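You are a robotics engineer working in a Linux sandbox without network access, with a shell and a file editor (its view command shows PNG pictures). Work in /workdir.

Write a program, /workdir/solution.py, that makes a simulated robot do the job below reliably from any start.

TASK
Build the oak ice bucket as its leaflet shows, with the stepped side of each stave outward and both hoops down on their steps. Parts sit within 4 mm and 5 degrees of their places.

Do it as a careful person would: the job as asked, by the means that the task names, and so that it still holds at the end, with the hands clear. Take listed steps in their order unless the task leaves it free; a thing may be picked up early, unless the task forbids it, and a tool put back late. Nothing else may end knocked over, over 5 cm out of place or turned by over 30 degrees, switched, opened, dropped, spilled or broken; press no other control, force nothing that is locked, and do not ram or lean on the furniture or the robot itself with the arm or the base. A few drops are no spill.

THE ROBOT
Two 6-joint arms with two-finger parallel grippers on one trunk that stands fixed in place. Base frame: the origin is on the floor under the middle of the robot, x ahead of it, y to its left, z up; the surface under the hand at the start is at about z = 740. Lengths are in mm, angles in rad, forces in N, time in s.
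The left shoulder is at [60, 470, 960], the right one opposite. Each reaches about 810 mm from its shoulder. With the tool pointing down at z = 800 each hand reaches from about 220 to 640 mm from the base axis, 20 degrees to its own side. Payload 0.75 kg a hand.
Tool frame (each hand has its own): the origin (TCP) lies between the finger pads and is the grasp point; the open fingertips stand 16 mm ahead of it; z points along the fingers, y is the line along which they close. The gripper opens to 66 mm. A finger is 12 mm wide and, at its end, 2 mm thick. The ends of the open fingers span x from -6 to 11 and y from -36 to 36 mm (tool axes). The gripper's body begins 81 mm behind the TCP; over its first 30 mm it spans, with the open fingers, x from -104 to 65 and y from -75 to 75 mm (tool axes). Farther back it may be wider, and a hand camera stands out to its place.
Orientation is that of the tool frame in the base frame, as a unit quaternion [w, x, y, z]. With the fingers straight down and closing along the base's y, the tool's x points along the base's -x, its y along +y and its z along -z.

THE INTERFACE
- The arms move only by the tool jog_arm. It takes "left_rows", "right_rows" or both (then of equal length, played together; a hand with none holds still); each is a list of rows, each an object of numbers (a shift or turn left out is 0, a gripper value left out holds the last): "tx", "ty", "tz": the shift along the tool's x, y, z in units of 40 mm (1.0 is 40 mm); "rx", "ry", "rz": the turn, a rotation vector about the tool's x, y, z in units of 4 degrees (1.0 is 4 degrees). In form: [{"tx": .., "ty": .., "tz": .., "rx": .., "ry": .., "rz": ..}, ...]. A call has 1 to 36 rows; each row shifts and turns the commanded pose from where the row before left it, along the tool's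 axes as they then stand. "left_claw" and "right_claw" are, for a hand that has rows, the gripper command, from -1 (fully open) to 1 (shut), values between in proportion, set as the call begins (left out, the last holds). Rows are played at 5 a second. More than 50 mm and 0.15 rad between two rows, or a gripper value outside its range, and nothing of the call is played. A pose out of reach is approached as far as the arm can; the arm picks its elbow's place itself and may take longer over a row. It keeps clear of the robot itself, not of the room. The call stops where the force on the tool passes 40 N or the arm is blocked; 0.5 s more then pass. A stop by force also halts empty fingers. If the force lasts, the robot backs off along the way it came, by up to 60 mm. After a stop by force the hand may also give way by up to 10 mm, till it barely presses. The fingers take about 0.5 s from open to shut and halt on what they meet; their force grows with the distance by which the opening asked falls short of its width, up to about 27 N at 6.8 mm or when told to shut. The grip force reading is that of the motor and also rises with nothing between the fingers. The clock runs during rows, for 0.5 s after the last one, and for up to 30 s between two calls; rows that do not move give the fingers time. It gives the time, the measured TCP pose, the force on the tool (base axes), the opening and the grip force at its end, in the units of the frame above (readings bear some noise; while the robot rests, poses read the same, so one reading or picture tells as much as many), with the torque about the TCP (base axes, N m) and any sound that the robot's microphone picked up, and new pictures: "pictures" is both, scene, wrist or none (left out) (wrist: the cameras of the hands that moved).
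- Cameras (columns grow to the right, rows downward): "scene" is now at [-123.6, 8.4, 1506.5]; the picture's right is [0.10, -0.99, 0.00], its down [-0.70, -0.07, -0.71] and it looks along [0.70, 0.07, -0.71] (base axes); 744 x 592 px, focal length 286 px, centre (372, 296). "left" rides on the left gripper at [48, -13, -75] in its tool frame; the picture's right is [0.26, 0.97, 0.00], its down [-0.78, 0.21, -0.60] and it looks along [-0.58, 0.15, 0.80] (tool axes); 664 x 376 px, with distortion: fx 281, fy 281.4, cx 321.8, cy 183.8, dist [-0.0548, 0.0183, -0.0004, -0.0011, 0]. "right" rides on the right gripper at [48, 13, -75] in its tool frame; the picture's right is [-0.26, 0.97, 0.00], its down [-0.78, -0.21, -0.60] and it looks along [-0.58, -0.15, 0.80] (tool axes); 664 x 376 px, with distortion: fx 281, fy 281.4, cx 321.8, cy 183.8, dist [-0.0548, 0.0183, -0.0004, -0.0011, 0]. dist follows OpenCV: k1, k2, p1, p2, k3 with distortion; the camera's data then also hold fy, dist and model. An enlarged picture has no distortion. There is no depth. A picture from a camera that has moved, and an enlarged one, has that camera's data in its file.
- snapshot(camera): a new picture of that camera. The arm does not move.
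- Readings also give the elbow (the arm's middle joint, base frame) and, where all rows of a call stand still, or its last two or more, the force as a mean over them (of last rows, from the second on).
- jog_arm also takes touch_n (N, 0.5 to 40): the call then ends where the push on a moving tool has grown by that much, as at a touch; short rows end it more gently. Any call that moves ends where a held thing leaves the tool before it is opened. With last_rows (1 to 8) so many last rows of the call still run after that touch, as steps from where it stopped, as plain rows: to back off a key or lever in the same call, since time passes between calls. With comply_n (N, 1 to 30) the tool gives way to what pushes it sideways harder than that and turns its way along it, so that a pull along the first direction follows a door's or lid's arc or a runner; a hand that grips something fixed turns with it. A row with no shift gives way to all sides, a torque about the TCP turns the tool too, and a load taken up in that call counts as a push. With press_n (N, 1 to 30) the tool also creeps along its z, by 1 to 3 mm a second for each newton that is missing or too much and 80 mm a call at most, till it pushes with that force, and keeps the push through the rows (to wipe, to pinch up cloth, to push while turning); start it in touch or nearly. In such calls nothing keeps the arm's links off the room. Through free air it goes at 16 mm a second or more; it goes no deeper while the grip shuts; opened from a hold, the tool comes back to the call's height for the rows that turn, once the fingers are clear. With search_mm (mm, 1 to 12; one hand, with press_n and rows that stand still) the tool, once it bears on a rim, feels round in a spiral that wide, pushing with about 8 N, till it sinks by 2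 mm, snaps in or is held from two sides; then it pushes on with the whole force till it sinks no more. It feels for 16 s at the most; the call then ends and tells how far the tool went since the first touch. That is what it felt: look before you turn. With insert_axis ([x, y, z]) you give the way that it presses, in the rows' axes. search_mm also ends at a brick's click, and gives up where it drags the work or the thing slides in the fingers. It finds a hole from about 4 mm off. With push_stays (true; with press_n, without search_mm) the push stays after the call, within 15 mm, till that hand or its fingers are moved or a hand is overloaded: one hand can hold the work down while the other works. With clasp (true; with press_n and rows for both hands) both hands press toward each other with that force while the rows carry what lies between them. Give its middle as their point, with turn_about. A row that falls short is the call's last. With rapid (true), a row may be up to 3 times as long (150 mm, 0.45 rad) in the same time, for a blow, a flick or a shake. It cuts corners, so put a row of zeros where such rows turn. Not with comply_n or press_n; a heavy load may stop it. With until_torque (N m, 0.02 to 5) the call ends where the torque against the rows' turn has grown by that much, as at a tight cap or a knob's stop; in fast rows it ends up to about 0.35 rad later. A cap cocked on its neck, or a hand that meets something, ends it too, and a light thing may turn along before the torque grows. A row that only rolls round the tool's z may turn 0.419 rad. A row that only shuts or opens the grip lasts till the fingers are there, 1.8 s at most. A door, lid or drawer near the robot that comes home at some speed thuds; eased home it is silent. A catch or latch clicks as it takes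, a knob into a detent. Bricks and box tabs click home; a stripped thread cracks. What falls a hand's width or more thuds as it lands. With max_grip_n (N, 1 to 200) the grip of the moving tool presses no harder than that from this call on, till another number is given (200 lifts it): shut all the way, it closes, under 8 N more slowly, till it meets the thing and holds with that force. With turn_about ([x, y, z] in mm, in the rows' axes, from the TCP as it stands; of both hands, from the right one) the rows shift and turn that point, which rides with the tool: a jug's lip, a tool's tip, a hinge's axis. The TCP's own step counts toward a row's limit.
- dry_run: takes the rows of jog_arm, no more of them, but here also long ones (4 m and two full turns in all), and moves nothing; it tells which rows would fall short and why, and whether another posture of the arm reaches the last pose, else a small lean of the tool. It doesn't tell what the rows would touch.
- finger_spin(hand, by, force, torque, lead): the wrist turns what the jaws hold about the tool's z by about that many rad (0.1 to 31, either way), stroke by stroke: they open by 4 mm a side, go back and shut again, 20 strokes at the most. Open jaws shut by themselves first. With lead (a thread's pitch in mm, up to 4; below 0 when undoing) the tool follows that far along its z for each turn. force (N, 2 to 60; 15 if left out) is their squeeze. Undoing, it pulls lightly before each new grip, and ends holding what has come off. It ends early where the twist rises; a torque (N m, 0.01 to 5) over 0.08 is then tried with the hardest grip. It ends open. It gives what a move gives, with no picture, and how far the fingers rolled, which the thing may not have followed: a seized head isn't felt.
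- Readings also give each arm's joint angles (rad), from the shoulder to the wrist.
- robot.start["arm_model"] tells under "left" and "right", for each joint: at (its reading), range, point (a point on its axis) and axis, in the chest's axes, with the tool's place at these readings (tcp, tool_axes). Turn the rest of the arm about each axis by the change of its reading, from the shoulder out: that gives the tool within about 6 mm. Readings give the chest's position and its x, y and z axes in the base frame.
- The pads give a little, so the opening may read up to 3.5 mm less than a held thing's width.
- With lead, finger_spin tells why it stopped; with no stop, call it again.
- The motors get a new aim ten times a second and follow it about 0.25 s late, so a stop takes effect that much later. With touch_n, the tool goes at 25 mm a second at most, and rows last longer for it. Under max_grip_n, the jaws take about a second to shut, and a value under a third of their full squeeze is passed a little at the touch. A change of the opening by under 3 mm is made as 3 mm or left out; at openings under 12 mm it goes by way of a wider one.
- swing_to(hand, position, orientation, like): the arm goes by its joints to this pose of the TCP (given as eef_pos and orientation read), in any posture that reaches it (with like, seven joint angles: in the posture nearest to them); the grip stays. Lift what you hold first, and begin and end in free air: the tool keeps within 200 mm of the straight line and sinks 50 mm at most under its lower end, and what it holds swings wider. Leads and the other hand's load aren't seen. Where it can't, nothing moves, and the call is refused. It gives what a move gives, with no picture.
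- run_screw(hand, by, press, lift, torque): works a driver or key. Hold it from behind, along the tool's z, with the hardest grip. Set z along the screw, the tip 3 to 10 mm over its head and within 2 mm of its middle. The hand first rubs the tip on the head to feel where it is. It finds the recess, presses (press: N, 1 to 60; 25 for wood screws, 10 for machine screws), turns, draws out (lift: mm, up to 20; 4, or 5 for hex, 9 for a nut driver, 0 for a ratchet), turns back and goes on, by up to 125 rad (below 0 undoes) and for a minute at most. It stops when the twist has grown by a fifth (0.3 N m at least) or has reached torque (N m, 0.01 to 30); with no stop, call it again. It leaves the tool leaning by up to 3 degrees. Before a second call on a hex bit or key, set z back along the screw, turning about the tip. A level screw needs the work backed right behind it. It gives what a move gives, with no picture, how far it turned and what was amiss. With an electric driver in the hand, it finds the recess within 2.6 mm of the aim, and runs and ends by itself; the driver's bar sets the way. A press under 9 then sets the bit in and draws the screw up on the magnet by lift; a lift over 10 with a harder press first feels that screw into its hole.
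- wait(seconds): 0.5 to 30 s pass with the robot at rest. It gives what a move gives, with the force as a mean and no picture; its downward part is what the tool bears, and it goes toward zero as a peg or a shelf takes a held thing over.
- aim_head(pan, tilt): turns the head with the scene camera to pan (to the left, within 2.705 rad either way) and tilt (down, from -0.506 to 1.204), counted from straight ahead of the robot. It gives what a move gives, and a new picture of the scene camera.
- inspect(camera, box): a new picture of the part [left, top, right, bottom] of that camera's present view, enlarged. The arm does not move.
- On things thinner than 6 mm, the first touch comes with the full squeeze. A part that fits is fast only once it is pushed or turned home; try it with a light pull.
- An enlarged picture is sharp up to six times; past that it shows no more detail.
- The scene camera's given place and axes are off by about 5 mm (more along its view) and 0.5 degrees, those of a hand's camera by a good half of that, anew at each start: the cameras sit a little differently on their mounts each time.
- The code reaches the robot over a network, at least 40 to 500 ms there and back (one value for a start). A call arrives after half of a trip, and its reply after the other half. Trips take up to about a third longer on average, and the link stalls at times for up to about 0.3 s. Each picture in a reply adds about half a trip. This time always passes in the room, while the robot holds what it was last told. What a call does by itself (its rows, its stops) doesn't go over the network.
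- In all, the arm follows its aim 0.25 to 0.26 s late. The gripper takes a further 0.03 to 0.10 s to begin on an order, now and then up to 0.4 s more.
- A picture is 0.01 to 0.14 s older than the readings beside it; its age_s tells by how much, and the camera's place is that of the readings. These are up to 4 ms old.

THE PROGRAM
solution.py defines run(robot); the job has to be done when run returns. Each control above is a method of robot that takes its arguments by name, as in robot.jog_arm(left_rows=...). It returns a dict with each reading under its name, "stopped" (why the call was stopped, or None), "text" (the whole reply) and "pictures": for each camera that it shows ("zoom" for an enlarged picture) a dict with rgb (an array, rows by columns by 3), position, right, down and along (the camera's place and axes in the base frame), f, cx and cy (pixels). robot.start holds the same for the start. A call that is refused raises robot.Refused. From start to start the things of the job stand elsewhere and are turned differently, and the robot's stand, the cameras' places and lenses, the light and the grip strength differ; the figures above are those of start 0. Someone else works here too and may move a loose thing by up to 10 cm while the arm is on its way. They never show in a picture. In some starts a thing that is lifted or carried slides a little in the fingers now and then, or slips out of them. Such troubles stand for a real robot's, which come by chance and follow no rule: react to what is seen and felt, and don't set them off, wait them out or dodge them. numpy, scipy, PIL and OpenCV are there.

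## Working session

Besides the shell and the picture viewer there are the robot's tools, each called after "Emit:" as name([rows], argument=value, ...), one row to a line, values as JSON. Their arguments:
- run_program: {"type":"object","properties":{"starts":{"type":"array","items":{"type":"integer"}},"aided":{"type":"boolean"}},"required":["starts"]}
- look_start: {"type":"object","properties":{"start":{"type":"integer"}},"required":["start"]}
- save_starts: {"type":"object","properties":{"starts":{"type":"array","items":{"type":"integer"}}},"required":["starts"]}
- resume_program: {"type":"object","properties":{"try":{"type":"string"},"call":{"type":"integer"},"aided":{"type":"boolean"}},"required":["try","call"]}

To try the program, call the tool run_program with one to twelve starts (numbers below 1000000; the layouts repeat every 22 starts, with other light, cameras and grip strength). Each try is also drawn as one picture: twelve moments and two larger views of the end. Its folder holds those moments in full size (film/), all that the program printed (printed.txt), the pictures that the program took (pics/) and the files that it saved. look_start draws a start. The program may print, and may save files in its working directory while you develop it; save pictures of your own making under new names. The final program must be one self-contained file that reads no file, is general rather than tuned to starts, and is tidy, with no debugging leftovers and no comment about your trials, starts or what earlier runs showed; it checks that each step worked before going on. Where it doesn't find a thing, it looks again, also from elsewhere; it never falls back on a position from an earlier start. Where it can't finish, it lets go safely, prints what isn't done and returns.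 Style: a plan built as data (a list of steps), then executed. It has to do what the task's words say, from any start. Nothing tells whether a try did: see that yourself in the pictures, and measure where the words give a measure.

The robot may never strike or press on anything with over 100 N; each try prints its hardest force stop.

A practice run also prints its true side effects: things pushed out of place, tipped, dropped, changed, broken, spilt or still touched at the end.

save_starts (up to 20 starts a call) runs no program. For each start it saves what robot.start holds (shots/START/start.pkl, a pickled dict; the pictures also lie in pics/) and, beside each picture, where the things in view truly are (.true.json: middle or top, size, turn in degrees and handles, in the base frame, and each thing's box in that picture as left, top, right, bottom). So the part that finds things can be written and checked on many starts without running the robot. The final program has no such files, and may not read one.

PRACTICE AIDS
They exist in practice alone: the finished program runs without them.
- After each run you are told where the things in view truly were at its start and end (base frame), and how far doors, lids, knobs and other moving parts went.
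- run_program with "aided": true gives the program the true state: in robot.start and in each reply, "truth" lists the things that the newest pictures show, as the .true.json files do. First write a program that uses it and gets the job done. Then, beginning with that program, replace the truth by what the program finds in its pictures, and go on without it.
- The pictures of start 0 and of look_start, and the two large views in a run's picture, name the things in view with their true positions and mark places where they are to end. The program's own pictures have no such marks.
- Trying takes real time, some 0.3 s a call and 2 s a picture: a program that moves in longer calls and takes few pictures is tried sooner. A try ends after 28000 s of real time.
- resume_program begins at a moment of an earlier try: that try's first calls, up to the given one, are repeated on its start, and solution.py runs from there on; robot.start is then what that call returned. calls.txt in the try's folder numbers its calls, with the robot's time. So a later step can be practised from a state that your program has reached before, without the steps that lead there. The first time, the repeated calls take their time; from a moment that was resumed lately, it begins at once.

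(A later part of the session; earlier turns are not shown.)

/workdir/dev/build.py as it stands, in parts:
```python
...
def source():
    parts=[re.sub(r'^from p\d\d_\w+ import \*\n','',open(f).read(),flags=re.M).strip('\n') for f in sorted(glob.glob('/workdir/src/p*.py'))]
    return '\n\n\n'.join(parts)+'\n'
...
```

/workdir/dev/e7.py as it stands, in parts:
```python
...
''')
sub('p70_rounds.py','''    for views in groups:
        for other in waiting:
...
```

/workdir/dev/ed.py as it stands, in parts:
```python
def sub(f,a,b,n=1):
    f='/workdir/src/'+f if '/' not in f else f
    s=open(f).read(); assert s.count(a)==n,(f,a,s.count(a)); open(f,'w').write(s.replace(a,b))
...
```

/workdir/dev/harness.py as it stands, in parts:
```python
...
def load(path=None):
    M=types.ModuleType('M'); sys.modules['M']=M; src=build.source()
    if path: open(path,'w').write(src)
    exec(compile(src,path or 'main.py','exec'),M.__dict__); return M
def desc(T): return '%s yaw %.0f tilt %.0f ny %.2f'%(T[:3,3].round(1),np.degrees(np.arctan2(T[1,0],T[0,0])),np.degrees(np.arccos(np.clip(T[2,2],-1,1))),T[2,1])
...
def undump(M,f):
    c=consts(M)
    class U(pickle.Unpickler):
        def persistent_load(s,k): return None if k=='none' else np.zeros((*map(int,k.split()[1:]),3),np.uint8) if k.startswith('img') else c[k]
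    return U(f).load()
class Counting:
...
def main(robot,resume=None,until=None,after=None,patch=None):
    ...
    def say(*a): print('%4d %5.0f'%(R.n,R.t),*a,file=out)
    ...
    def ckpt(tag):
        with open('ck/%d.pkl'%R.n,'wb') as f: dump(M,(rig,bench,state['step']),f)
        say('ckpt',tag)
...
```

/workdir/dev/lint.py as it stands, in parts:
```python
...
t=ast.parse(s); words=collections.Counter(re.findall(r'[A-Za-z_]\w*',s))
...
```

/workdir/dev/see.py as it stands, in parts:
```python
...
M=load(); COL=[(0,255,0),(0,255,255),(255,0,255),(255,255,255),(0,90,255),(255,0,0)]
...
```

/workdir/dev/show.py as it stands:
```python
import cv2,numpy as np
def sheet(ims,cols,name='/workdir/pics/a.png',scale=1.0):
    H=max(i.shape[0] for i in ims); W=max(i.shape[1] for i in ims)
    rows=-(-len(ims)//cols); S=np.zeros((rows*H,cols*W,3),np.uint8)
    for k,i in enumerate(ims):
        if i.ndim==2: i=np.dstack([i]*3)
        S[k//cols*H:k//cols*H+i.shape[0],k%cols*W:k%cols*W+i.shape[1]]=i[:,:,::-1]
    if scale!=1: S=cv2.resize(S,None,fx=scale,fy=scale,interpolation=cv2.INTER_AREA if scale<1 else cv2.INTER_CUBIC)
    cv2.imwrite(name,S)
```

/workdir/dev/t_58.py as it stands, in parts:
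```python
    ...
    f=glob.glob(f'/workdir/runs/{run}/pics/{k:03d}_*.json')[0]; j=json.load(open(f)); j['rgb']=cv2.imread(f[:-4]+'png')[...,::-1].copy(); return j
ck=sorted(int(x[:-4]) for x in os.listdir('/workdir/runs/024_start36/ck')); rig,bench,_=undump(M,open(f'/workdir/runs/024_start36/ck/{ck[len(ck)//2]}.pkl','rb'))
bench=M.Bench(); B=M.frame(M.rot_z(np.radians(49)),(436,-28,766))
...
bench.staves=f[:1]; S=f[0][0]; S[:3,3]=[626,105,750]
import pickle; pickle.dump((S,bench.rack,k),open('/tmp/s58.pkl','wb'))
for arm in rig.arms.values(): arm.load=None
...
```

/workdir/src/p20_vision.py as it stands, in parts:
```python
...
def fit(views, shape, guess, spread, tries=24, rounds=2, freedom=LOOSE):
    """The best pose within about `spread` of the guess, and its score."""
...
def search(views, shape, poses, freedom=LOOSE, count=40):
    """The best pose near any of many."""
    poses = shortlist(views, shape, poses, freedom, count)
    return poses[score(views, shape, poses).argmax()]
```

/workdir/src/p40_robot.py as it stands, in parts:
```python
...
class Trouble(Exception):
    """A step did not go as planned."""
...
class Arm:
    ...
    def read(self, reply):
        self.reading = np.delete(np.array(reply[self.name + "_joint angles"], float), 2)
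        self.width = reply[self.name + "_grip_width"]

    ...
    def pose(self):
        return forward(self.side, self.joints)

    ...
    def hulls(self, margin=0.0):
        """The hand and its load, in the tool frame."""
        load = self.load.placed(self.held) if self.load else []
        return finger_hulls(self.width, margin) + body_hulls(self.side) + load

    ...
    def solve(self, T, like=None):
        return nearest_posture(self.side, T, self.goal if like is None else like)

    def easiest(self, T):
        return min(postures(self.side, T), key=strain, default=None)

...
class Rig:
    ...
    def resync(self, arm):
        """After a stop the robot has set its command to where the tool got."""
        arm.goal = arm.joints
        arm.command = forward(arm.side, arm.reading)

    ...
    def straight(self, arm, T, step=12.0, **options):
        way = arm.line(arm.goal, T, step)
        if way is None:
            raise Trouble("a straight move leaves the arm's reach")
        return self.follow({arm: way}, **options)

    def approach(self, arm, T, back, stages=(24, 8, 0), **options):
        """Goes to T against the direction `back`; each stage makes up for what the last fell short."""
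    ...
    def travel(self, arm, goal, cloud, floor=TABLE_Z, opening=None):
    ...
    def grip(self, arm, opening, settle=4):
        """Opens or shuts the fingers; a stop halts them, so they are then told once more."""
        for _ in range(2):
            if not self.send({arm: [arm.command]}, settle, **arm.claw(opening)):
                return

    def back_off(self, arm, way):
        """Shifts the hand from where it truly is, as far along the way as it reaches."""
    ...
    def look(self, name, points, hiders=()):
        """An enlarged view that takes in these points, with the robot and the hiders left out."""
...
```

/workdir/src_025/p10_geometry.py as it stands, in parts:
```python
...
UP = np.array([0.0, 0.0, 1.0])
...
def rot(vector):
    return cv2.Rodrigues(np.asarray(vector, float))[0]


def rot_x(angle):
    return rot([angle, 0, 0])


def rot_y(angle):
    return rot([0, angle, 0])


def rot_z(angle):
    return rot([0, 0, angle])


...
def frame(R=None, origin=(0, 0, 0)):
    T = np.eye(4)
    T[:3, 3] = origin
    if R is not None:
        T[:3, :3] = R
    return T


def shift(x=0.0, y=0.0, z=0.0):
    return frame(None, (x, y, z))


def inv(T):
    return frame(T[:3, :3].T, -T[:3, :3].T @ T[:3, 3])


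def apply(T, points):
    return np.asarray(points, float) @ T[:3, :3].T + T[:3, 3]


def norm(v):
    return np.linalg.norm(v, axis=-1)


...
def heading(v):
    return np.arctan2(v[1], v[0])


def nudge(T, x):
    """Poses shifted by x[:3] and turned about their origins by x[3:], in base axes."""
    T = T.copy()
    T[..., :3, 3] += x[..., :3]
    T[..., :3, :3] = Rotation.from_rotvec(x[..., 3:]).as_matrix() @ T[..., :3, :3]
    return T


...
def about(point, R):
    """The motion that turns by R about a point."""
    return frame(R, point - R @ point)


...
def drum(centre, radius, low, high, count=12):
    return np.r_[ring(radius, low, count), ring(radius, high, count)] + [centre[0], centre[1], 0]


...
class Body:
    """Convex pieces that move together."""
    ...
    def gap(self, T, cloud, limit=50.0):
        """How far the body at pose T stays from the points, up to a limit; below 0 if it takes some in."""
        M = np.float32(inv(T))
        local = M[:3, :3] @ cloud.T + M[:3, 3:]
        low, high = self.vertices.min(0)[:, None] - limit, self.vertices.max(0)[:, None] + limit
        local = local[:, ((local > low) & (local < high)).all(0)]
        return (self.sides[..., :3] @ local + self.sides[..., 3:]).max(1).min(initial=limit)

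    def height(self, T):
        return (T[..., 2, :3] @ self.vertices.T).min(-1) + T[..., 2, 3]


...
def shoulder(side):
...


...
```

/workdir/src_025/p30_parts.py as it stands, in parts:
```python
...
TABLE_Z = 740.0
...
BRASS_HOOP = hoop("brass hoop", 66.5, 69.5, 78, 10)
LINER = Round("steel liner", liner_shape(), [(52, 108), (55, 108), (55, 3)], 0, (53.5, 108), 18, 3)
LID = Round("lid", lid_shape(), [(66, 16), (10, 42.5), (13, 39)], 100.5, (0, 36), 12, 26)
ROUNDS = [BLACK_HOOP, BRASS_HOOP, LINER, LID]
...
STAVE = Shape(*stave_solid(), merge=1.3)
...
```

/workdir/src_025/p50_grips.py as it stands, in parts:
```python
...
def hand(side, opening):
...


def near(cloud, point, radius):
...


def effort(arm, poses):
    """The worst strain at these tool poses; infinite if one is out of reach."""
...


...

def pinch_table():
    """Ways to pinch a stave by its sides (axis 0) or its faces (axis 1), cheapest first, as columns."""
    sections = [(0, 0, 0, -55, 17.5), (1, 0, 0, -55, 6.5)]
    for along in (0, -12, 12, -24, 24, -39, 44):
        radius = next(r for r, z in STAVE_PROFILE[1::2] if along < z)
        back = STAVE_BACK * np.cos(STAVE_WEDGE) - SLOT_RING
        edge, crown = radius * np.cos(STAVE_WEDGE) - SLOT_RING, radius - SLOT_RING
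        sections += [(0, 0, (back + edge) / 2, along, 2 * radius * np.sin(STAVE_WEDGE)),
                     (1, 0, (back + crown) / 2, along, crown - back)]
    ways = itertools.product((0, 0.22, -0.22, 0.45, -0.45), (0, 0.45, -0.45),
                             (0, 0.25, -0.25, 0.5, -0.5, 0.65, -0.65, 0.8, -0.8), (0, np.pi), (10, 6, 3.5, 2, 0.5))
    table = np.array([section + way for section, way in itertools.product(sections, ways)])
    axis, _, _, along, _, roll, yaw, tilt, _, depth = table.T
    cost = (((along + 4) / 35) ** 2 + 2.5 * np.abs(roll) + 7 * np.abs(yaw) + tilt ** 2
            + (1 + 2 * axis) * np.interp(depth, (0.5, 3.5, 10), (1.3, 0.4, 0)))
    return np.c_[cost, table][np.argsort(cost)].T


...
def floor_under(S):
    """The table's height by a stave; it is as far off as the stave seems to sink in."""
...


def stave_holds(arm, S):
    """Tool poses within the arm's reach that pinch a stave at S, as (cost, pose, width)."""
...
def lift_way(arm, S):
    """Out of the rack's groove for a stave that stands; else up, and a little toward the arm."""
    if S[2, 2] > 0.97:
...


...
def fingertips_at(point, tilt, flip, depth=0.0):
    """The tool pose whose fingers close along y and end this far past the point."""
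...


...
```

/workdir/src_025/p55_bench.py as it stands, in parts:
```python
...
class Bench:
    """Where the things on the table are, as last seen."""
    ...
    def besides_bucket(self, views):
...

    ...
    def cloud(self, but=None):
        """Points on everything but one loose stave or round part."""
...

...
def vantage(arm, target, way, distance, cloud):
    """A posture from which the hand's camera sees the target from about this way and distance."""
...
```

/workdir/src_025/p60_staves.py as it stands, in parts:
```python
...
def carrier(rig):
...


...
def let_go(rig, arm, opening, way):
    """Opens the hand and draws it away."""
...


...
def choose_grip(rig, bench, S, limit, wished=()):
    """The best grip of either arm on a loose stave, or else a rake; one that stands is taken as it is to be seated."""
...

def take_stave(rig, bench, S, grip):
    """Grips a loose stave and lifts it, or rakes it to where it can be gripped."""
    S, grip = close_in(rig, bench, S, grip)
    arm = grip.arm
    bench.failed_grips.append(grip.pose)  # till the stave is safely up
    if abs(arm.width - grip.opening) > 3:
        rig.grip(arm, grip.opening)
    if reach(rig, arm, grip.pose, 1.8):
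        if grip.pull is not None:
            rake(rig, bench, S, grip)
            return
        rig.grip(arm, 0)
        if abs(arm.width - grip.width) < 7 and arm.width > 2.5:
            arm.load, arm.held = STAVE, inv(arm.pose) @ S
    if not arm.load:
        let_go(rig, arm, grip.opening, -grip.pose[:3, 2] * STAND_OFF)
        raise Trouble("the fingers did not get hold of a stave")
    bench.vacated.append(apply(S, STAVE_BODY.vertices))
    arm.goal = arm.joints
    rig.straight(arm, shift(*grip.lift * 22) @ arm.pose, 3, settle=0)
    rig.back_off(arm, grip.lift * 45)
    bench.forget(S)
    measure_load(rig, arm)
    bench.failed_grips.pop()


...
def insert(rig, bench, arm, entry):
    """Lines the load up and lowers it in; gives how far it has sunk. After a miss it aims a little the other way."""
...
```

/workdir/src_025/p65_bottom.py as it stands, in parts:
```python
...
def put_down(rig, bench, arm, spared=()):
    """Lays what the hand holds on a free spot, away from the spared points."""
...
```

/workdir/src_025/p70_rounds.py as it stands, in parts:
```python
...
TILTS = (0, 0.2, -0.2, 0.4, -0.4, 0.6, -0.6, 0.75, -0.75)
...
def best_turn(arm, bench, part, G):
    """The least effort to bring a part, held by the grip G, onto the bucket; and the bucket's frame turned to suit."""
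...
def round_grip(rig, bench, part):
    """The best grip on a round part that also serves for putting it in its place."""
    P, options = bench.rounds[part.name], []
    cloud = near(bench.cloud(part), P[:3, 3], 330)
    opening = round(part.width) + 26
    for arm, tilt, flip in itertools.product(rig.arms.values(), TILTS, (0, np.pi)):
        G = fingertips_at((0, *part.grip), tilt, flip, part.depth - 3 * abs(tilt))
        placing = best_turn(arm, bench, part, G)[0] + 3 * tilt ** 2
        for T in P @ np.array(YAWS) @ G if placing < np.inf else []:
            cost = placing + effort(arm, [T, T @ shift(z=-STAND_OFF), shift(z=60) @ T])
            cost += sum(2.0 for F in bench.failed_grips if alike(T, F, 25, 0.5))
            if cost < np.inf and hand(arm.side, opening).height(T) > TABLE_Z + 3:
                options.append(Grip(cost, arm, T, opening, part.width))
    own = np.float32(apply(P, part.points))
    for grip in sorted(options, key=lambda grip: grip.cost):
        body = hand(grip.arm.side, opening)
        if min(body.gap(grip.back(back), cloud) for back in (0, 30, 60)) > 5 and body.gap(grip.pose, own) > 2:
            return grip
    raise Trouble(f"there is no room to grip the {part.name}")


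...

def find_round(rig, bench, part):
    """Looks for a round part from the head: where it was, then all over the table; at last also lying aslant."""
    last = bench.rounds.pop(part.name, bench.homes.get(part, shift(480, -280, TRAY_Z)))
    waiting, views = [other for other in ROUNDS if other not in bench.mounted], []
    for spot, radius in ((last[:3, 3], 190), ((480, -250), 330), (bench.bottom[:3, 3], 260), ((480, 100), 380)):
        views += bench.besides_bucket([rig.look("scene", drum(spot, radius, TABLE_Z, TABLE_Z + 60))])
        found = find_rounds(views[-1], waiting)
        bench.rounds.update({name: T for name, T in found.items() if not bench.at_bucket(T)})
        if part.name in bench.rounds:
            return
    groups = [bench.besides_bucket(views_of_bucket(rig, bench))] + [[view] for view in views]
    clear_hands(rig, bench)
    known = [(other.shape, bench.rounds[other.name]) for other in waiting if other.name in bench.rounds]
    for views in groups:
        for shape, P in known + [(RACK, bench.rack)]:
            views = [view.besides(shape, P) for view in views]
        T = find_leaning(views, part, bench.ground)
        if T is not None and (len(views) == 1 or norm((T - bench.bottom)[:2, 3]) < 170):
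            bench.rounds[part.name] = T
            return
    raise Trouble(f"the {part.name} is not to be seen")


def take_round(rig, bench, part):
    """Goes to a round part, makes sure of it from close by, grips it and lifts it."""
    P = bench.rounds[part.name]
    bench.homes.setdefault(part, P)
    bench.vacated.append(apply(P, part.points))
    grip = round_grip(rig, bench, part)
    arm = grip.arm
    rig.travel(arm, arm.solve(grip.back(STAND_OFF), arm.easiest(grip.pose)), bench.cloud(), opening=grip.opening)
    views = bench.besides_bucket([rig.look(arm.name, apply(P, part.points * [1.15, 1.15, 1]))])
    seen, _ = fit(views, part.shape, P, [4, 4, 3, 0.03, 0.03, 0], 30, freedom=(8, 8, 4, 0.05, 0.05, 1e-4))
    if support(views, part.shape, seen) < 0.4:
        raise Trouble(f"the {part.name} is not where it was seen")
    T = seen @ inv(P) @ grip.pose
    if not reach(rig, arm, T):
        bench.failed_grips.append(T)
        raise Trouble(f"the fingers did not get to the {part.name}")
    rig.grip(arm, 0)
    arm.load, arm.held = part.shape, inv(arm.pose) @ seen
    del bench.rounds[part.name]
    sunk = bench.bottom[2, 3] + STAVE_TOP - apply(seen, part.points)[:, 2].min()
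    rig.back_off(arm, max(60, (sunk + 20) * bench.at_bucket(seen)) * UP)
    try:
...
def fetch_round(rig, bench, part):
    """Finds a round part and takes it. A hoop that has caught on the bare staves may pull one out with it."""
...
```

```bash
cd /workdir/dev; sed -n 175,186p ../src/p50_grips.py; grep -n "choose_stave\|> take_stave" ../runs/024_start36/trace.txt | cut -c1-190 | grep "take_stave"; cat >> t_58.py <<'EOF'
import collections
bench.staves=[(S,400)]; cloud=bench.cloud(S); arm=rig.left
close,around=M.near(cloud,S[:3,3],110),M.near(cloud,S[:3,3],330); both=np.r_[close,np.float32(M.apply(S,M.STAVE_POINTS))]
C=collections.Counter(); rows=[]
for cost,T,w in M.stave_holds(arm,S):
    e=M.effort(arm,[T])
    if e==np.inf: C['reach']+=1; continue
    g=M.hand(1,round(w)).gap(T,close,1)
    if g<-.5: C['shut']+=1; continue
    e2=M.effort(arm,[T@M.shift(z=-60),M.shift(*M.lift_way(arm,S)*35)@T])
    for spare in (16,9) if w>20 else (28,14):
        b=M.hand(1,round(w+spare)); rows.append((round(cost,1),round(e,1),round(e2,1),round(w,1),spare,round(b.height(T)-M.floor_under(S),1),round(b.gap(T,both,1),1),round(b.gap(T,close,3),1),round(min(b.gap(T@M.shift(z=-k),both,6) for k in(3,12,25)),1),T[:3,3].round().tolist()))
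print(C,len(rows))
for r in sorted(rows,key=lambda r:-min(r[6]+.3,r[8]-.3,r[5]))[:14]: print(*r)
EOF
python t_58.py | tail -15
```

```text
            if cost < limit and body.height(T) > TABLE_Z:
                cost += effort(arm, [T, T @ shift(z=-60), ahead[-1]])
                if (cost < limit and min(body.gap(T @ shift(z=-back), both, 3) for back in (0, 12, 30, 60)) > 1
                        and min(body.gap(P, cloud, 3) for P in ahead) > 0.5):
                    best, limit = Grip(cost, arm, T, opening, pull=pull), cost
    return best


def free_sides(slot, filled):
    """The sides of a slot, as signs of a stave's x, where no stave stands yet."""
    return [side for side in (1, -1) if (slot - side) % SLOTS not in filled]

20:  84   173 > take_stave [520.7  98.7 747.3] yaw 90 tilt 90 ny 0.94 Grip(4.7 left w36/45 z[ 2  3 -9])
57: 155   293 > take_stave [346.4 372.6 748.7] yaw 0 tilt 93 ny -1.00 Grip(0.3 left w35/51 z[ -1   0 -10])
93: 218   399 > take_stave [397.8 410.1 748.8] yaw 22 tilt 93 ny -1.00 Grip(0.3 left w35/51 z[ -1   0 -10])
130: 287   511 > take_stave [632.  272.9 762.8] yaw -57 tilt 110 ny -0.94 Grip(1.0 left w35/44 z[  2   1 -10])
144: 307   554 > take_stave [516.9 407.4 745. ] yaw 115 tilt 90 ny 1.00 Grip(0.4 left w35/51 z[  0   0 -10])
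180: 372   668 > take_stave [604.4 370.  755. ] yaw 95 tilt 83 ny 0.95 Grip(1.0 left w35/44 z[ 2  3 -9])
215: 431   771 > take_stave [660.6 413.2 744.6] yaw 120 tilt 89 ny 1.00 Grip(0.8 left w35/51 z[  2   1 -10])
249: 488   880 > take_stave [472.3 275.7 771.6] yaw -169 tilt 75 ny 0.83 Grip(2.3 left w35/44 z[ 5  1 -9])
289: 550  1002 > take_stave [525.1 313.8 769. ] yaw 89 tilt 90 ny 1.00 Grip(0.6 left w35/51 z[  0   0 -10])
334: 636  1155 > take_stave [387.2 217.9 748.1] yaw 1 tilt 92 ny -1.00 Grip(4.3 left w35/44 z[  2   0 -10])
377: 710  1288 > take_stave [655.1 251.8 751.1] yaw -19 tilt 96 ny -0.99 Grip(8.3 left w35/51 z[ 4  3 -9])
404: 751  1366 > take_stave [556.3 375.1 751.6] yaw 179 tilt 89 ny -1.00 Grip(0.3 left w35/51 z[ -1   0 -10])
447: 826  1505 > take_stave [553.1 217.5 753.1] yaw 180 tilt 90 ny 1.00 Grip(11.9 left w8/10 z[  2   0 -10]) pull [  0.4 134.    0. ]
455: 849  1552 > take_stave [565.2 347.6 751.9] yaw 170 tilt 96 ny 0.99 Grip(0.3 left w35/44 z[  0   0 -10])
525: 962  1775 > take_stave [690.6  70.5 755.9] yaw -178 tilt 91 ny 0.63 Grip(7.3 left w12/26 z[ 6 -4 -7])
535: 975  1804 > take_stave [221.   59.2 790.9] yaw 178 tilt 102 ny 0.94 Grip(0.0 left w35/51 z[  3   0 -10])
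566:1022  1906 > take_stave [651.6  90.6 788.5] yaw -59 tilt 54 ny 0.72 Grip(1.3 left w12/40 z[ 5 -4 -7])
604:1080  2029 > take_stave [633.3 104.6 754.5] yaw -31 tilt 93 ny -0.95 Grip(7.5 left w6/34 z[ 7 -3 -7])
587.1505 3
[515.  218.2 740. ] yaw -0 tilt 0 ny -0.00
[635.5 103.2 749.6] yaw -32 tilt 93 ny -0.95 329.81097 [[0.81, -0.28, 0.52], [-0.51, 0.12, 0.85], [-0.3, -0.95, -0.05]]
None 0.7
None 0.7
None 0.7
None 0.7
None 0.7
None 0.7
None 0.6
(np.float64(9.5), 'left', np.float64(6.5), [0.67, -0.22, -0.71], None) 0.8
None 0.5
None 0.7
Counter({'reach': 6}) 0
```

```bash
cd /workdir/dev; cat > t_58b.py <<'EOF'
from see import *
import pickle,time,re,build
S,rack,k=pickle.load(open('/tmp/s58.pkl','rb'))
ck=sorted(int(x[:-4]) for x in os.listdir('/workdir/runs/024_start36/ck')); rig,bench,_=undump(M,open(f'/workdir/runs/024_start36/ck/{ck[len(ck)//2]}.pkl','rb'))
bench=M.Bench(); bench.bottom=M.frame(M.rot_z(np.radians(49)),(436,-28,766)); bench.filled=frozenset(range(12))-{k}; bench.rack=rack@M.shift(-9,2)
for arm in rig.arms.values(): arm.load=None
src=build.source()
def redefine(name,*subs):
    s=re.search(r'^def %s\b.*?(?=\n\n\n)'%name,src,re.S|re.M).group()
    for a,b in subs: assert a in s,a; s=s.replace(a,b)
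    exec(s,M.__dict__)
def trial(tag):
    rng=np.random.default_rng(0); r=[]; t=time.time()
    for n in range(20):
        S2=M.nudge(S,rng.normal(size=6)*[2,2,1,.03,.03,.03]); bench.staves=[(S2,400)]
        g=M.choose_grip(rig,bench,S2,40); r.append(None if g is None else '%.0f/w%.0f'%(g.cost,g.width))
    print(tag,sum(x is not None for x in r),r,round(time.time()-t))
trial('as is')
redefine('stave_holds',('< 0.8','< 0.95')); trial('slope .95')
redefine('pinch_table',('(0, 0.22, -0.22, 0.45, -0.45)','(0, 0.22, -0.22, 0.45, -0.45, 0.6, -0.6)')); M.PINCHES=M.pinch_table(); trial('+roll .6')
redefine('stave_holds'); trial('roll .6 only')
redefine('pinch_table',('(0, 0.45, -0.45),','(0, 0.45, -0.45, 0.7, -0.7),')); M.PINCHES=M.pinch_table(); trial('yaw .7 only')
redefine('pinch_table',('0.8, -0.8)','0.8, -0.8, 0.95, -0.95)')); M.PINCHES=M.pinch_table(); trial('tilt .95 only')
EOF
python t_58b.py
```

```text
as is 1 [None, None, None, None, None, None, None, '9/w6', None, None, None, None, None, None, None, None, None, None, None, None] 39
slope .95 2 [None, None, None, None, None, None, None, '9/w6', None, None, None, '9/w6', None, None, None, None, None, None, None, None] 40
+roll .6 14 [None, '9/w6', '11/w18', None, '10/w6', None, None, '8/w6', '8/w6', None, '10/w6', '7/w6', '10/w6', '11/w18', None, '9/w6', '8/w6', '10/w6', '11/w18', '11/w6'] 42
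roll .6 only 14 [None, '9/w6', '11/w18', None, '10/w6', None, None, '8/w6', '8/w6', None, '10/w6', '7/w6', '10/w6', '11/w18', None, '9/w6', '8/w6', '10/w6', '11/w18', '11/w6'] 40
yaw .7 only 15 [None, '14/w18', '15/w18', '15/w33', '15/w18', None, '14/w33', '9/w6', '15/w18', None, '15/w18', '12/w36', '14/w18', '15/w18', '15/w33', '15/w18', '15/w18', '14/w18', None, None] 58
tilt .95 only 1 [None, None, None, None, None, None, None, '9/w6', None, None, None, None, None, None, None, None, None, None, None, None] 46
```

```bash
cd /workdir/runs; python - <<'EOF'
import glob,re,numpy as np
rows=[]
for f in sorted(glob.glob('02[1-4]_start*/trace.txt')):
    L=open(f).read().split('\n')
    for i,l in enumerate(L):
        if '> take_stave' in l and 'pull' not in l:
            w=re.search(r' w(\d+)/',l).group(1); nxt=[]
            for m in L[i+1:i+16]:
                if '> ' in m or 'ckpt' in m: break
                nxt.append(m)
            ih=[m for m in nxt if 'inhand' in m]; h=[m for m in nxt if ' held ' in m and 'PRINT' not in m]; pr=[m for m in nxt if 'PRINT' in m]
            if ih and h:
                d=np.array(re.search(r'\[([^\]]*)\]',ih[0]).group(1).split(),float); y=np.array(re.findall(r'\[([^\]]*)\]',h[0])[-1].split(),float)
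                rows.append((int(w),np.linalg.norm(d[3:]),np.degrees(np.arccos(min(1,np.abs(y[:2]).max()/np.linalg.norm(y)))),f[:11],l.split()[0]))
            elif pr: rows.append((int(w),-1,pr[0][11:80],f[:11],l.split()[0]))
ok=[r for r in rows if r[1]>=0]
print(len(rows),len(ok))
for lo,hi in((0,20),(20,50)):
    s=[r for r in ok if lo<r[0]<hi]; print(lo,len(s),'off-square after grip (deg) pct',np.percentile([r[2] for r in s],[50,75,90,97,100]).round(),'change pct',np.percentile([r[1] for r in s],[50,75,90,97,100]).round())
    print([(r[0],round(r[1]),round(r[2])) for r in s if r[1]>14])
import collections; print(collections.Counter((r[0]<20,r[2][r[2].find(':')+2:][:40]) for r in rows if r[1]<0))
EOF
```

```text
617 521
0 114 off-square after grip (deg) pct [ 1.  1.  1.  3. 12.] change pct [ 1.  1.  3. 11. 14.]
[(18, 14, 1)]
20 407 off-square after grip (deg) pct [ 1.  2.  3. 13. 27.] change pct [ 1.  2.  3.  7. 13.]
[]
Counter({(False, 'the fingers did not get hold of a stave '): 38, (True, 'the fingers did not get hold of a stave '): 20, (True, 'a stave is not where it was seen '): 12, (False, 'a stave is not where it was seen '): 9, (False, 'what the left hand held has slipped out '): 7, (False, 'the cameras do not show what the left ha'): 4, (True, 'the cameras do not show what the left ha'): 3, (False, 'the cameras do not show what the right h'): 1, (True, 'there is no room to grip a stave '): 1, (False, "a straight move leaves the arm's reach "): 1})
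```

```bash
cd /workdir/dev; sed -n 60,130p ../src/p10_geometry.py; cat > e9.py <<'EOF'
from ed import *
sub('p50_grips.py','''    ways = itertools.product((0, 0.22, -0.22, 0.45, -0.45), (0, 0.45, -0.45),''',
'''    ways = itertools.product((0, 0.22, -0.22, 0.45, -0.45, 0.6, -0.6), (0, 0.45, -0.45),''')
sub('p50_grips.py','''    cost = (((along + 4) / 35) ** 2 + 2.5 * np.abs(roll) + 7 * np.abs(yaw) + tilt ** 2
''','''    cost = (((along + 4) / 35) ** 2 + np.interp(np.abs(roll), (0, 0.45, 0.6), (0, 1.1, 4)) + 7 * np.abs(yaw) + tilt ** 2
''')
sub('p60_staves.py','''def take_stave(rig, bench, S, grip):''','''def squared(held):
    """A stave's pose in the tool frame once the closing fingers have turned it square to their pads."""
    across = held[:3, np.abs(held[1, :2]).argmax()]
    return about(8 * UP, rot(np.cross(across, [0, np.sign(across[1]), 0]))) @ held


def take_stave(rig, bench, S, grip):''')
sub('p60_staves.py','''            arm.load, arm.held = STAVE, inv(arm.pose) @ S
''','''            arm.load, arm.held = STAVE, squared(inv(arm.pose) @ S)
''')
sub('p70_rounds.py','''    """The best grip on a round part that also serves for putting it in its place."""''',
'''    """The best grip on a round part that also serves for putting it in its place, or None."""''')
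sub('p70_rounds.py','''            return grip
    raise Trouble(f"there is no room to grip the {part.name}")
''','''            return grip
    return None
''')
sub('p70_rounds.py','''def find_round(rig, bench, part):''','''def tell_ends(rig, bench):
    """From afar the fallen liner's ends look alike; a hand's camera tells its mouth from its base."""
    P = bench.rounds[LINER.name]
    middle, cloud = apply(P, 54 * UP), bench.cloud()
    arm = min(rig.arms.values(), key=lambda arm: norm(shoulder(arm.side) - middle))
    end = P[:3, 2] * np.sign(P[:3, 2] @ (shoulder(arm.side) - middle))
    rig.travel(arm, vantage(arm, middle, end + 0.9 * UP, 290, cloud), cloud, TABLE_Z + 40)
    views = bench.besides_bucket([rig.look(arm.name, drum(middle, 95, TABLE_Z, middle[2] + 70))])
    fits = [fit(views, LINER.shape, T, [4, 4, 3, 0.04, 0.04, 0.04], 30) for T in (P, about(middle, rot(np.pi * P[:3, 0])) @ P)]
    bench.rounds[LINER.name] = max(fits, key=lambda found: found[1])[0]


def find_round(rig, bench, part):''')
sub('p70_rounds.py','''    fits = [fit(views, LINER.shape, T, [4, 4, 3, 0.04, 0.04, 0.04], 30) for T in (P, about(middle, rot(np.pi * P[:3, 0])) @ P)]
''','''    fits = [fit(views, LINER.shape, T, [4, 4, 3, 0.04, 0.04, 0.04], 30)
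            for T in (P, P @ frame(rot_x(np.pi), 108 * UP))]
''')
sub('p70_rounds.py','''            bench.rounds[part.name] = T
            return
    raise Trouble(f"the {part.name} is not to be seen")
''','''            bench.rounds[part.name] = T
            if part is LINER:
                tell_ends(rig, bench)
            return
    raise Trouble(f"the {part.name} is not to be seen")


def stand_up(rig, bench):
    """Tips the liner from its side onto its base: two fingertips bear on it and draw the base's top edge over."""
    P, cloud, opening, options = bench.rounds[LINER.name], bench.cloud(LINER), 24, []
    foot = frame(rot_z(heading(P[:, 2])), P[:3, 3] - 55 * UP)
    tips = [rot_y(-angle) @ (18, 0, 103) for angle in np.linspace(0, 1, 6)]
    for arm, tilt, flip in itertools.product(rig.arms.values(), TILTS, (0, np.pi)):
        arc = [foot @ fingertips_at(tip, tilt, flip) for tip in tips]
        cost = effort(arm, [shift(z=50) @ arc[0]] + arc) + 4 * (tilt + 0.6) ** 2
        if cost < np.inf and min(hand(arm.side, opening).gap(T, cloud) for T in arc) > 3:
            options.append((cost, arm, arc))
    if not options:
        raise Trouble("the toppled liner is out of reach")
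    _, arm, arc = min(options, key=lambda option: option[0])
    rig.travel(arm, arm.solve(shift(z=50) @ arc[0], arm.easiest(arc[0])), bench.cloud(), opening=opening)
    rig.approach(arm, arc[0], UP, (28, 16, 0))
    for T in arc[1:]:
        rig.straight(arm, T, 5, settle=0)
    rig.back_off(arm, -70 * arc[-1][:3, 2])
''')
sub('p70_rounds.py','''    grip = round_grip(rig, bench, part)
    arm = grip.arm
''','''    grip = round_grip(rig, bench, part)
    if grip is None:
        if part is LINER and abs(P[2, 2]) < 0.4:
            stand_up(rig, bench)
        raise Trouble(f"the {part.name} could not be gripped as it lay")
    arm = grip.arm
''')
EOF
python e9.py; cd ..; python dev/build.py /tmp/b.py; python dev/lint.py /tmp/b.py
cat > dev/liner_test.py <<'EOF'
"""Practice only: topples the liner on purpose, a few times, and lets the program fetch it."""
import os,numpy as np
def patch(M,rig,bench):
    start=int(os.getcwd().split('start')[-1]); rng=np.random.default_rng(start)
    for n in ('stand_up','tell_ends'):
        def wrap(f,n=n):
            def g(rig,bench):
                M.ckpt(n); P=bench.rounds['steel liner']; M.say('>',n,P[:3,3],P[:3,2]*10); f(rig,bench); P=bench.rounds['steel liner']; M.say('<',n,P[:3,3],P[:3,2]*10)
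            return g
        setattr(M,n,wrap(getattr(M,n)))
    def away(rig,bench,part):
        if not M.carrier(rig): M.fetch_round(rig,bench,part)
        arm=M.carrier(rig); P=arm.pose@arm.held
        T=min((M.shift(330,-690,790)@t@M.inv(arm.held) for t in M.YAWS),key=lambda T:M.effort(arm,[T]))
        rig.travel(arm,arm.easiest(T),bench.cloud()); M.let_go(rig,arm,30,60*M.UP); M.ROUNDS.remove(part)
    def get(rig,bench):
        if not M.carrier(rig): M.fetch_round(rig,bench,M.LINER)
        arm=M.carrier(rig); cost,base=M.best_turn(arm,bench,M.LINER,M.inv(arm.held))
        if cost==np.inf: M.put_down(rig,bench,arm); raise M.Trouble('hangs badly')
        M.say('GOT'); print('got',end=' ')
    def topple(rig,bench,k):
        arm=M.carrier(rig); home=bench.homes[M.LINER]
        for _ in range(200):
            h=rng.uniform(-1.2,1.2) if k!=1 else rng.uniform(-np.pi,np.pi); R=M.rot_z(h)@M.rot_y(1.0)
            spot=np.r_[home[:2,3]+rng.uniform([-60,0],[0,110])-30*M.rot_z(h)[:2,0],748+55*np.sin(1.0)+8]
            T=min((M.frame(R,spot)@t@M.inv(arm.held) for t in M.YAWS),key=lambda T:M.effort(arm,[T,T@M.shift(z=-50)]))
            if M.effort(arm,[T,T@M.shift(z=-50)])<3 and M.Body(arm.hulls()).gap(T,bench.cloud())>5 and M.hand(arm.side,30).height(T)>760: break
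        else:
            M.say('FAULT plain drop'); rig.back_off(arm,30*M.UP); M.let_go(rig,arm,20,40*M.UP); return
        rig.travel(arm,arm.easiest(T),bench.cloud()); M.say('FAULT',spot,'heading %.1f'%h); M.let_go(rig,arm,30,-50*T[:3,2])
    def drop(rig,bench):
        arm=M.carrier(rig); P=arm.pose@arm.held; s=rng.uniform(0,.35); rig.back_off(arm,rng.uniform(10,70)*M.UP); rig.back_off(arm,(bench.bottom[:3,3]-P[:3,3])*[s,s,0])
        M.say('FAULT drop',M.desc(arm.pose@arm.held)); arm.load=None; rig.grip(arm,arm.width+14); rig.grip(arm,0); rig.resync(arm)
    def home(rig,bench): M.put_down(rig,bench,M.carrier(rig))
    S=M.Step; bench.counted=True
    M.plan=lambda:[S('learn',M.learn_arms),S('find',M.find_parts),S('black',away,(M.BLACK_HOOP,)),S('brass',away,(M.BRASS_HOOP,)),S('get0',get),
        S('drop',drop,tries=1),S('get1',get,tries=6),S('home',home),S('get',get),S('topple',topple,(1,),tries=1),S('get2',get,tries=6),S('home',home),S('get',get),S('topple',topple,(2,),tries=1),S('get3',get,tries=6),S('home',home),S('clear',M.clear_hands)]
EOF
cat > solution.py <<'EOF'
import sys; sys.path.insert(0,'/workdir/dev')
import harness,liner_test
def run(robot): harness.main(robot,patch=liner_test.patch)
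EOF
```

```text
    return np.asarray(points, float) @ T[:3, :3].T + T[:3, 3]


def norm(v):
    return np.linalg.norm(v, axis=-1)


def unit(v):
    v = np.asarray(v, float)
    return v / norm(v)[..., None]


def heading(v):
    return np.arctan2(v[1], v[0])


def nudge(T, x):
    """Poses shifted by x[:3] and turned about their origins by x[3:], in base axes."""
    T = T.copy()
    T[..., :3, 3] += x[..., :3]
    T[..., :3, :3] = Rotation.from_rotvec(x[..., 3:]).as_matrix() @ T[..., :3, :3]
    return T


def difference(A, B):
    """The nudge that takes pose A to pose B."""
    return np.r_[B[:3, 3] - A[:3, 3], rotvec(B[:3, :3] @ A[:3, :3].T)]


def alike(A, B, distance, angle):
    d = difference(A, B)
    return norm(d[:3]) < distance and norm(d[3:]) < angle


def mean_pose(poses):
    return frame(Rotation.from_matrix([T[:3, :3] for T in poses]).mean().as_matrix(),
                 np.mean([T[:3, 3] for T in poses], 0))


def about(point, R):
    """The motion that turns by R about a point."""
    return frame(R, point - R @ point)


def between(A, B, step=12.0, turn=0.06):
    """Poses along the straight way from A (left out) to B."""
    d = difference(A, B)
    count = max(1, int(np.ceil(max(norm(d[:3]) / step, norm(d[3:]) / turn))))
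    return [nudge(A, d * i / count) for i in range(1, count + 1)]


def adjust(misfits, prior, tolerances):
    """The unknowns, about as large as `prior`, that make the misfits small; outliers count little."""
    x = np.zeros(len(prior))
    for tolerance in tolerances:
        error = np.ravel(misfits(x * prior))
        J = np.array([np.ravel(misfits((x + 1e-4 * step) * prior)) - error for step in np.eye(len(x))]) / 1e-4
        weighted = J / (1 + (error / tolerance) ** 2)
        x -= np.linalg.solve(weighted @ J.T + np.eye(len(x)), weighted @ error + x)
    return x * prior


def ring(radius, z, count=48):
    angles = np.linspace(0, 2 * np.pi, count + 1)
    return np.c_[radius * np.cos(angles), radius * np.sin(angles), np.full(count + 1, z)]


def drum(centre, radius, low, high, count=12):
    return np.r_[ring(radius, low, count), ring(radius, high, count)] + [centre[0], centre[1], 0]


unused ['run']
unused attrs set()
undefined set()
twice []
2803 lines
```

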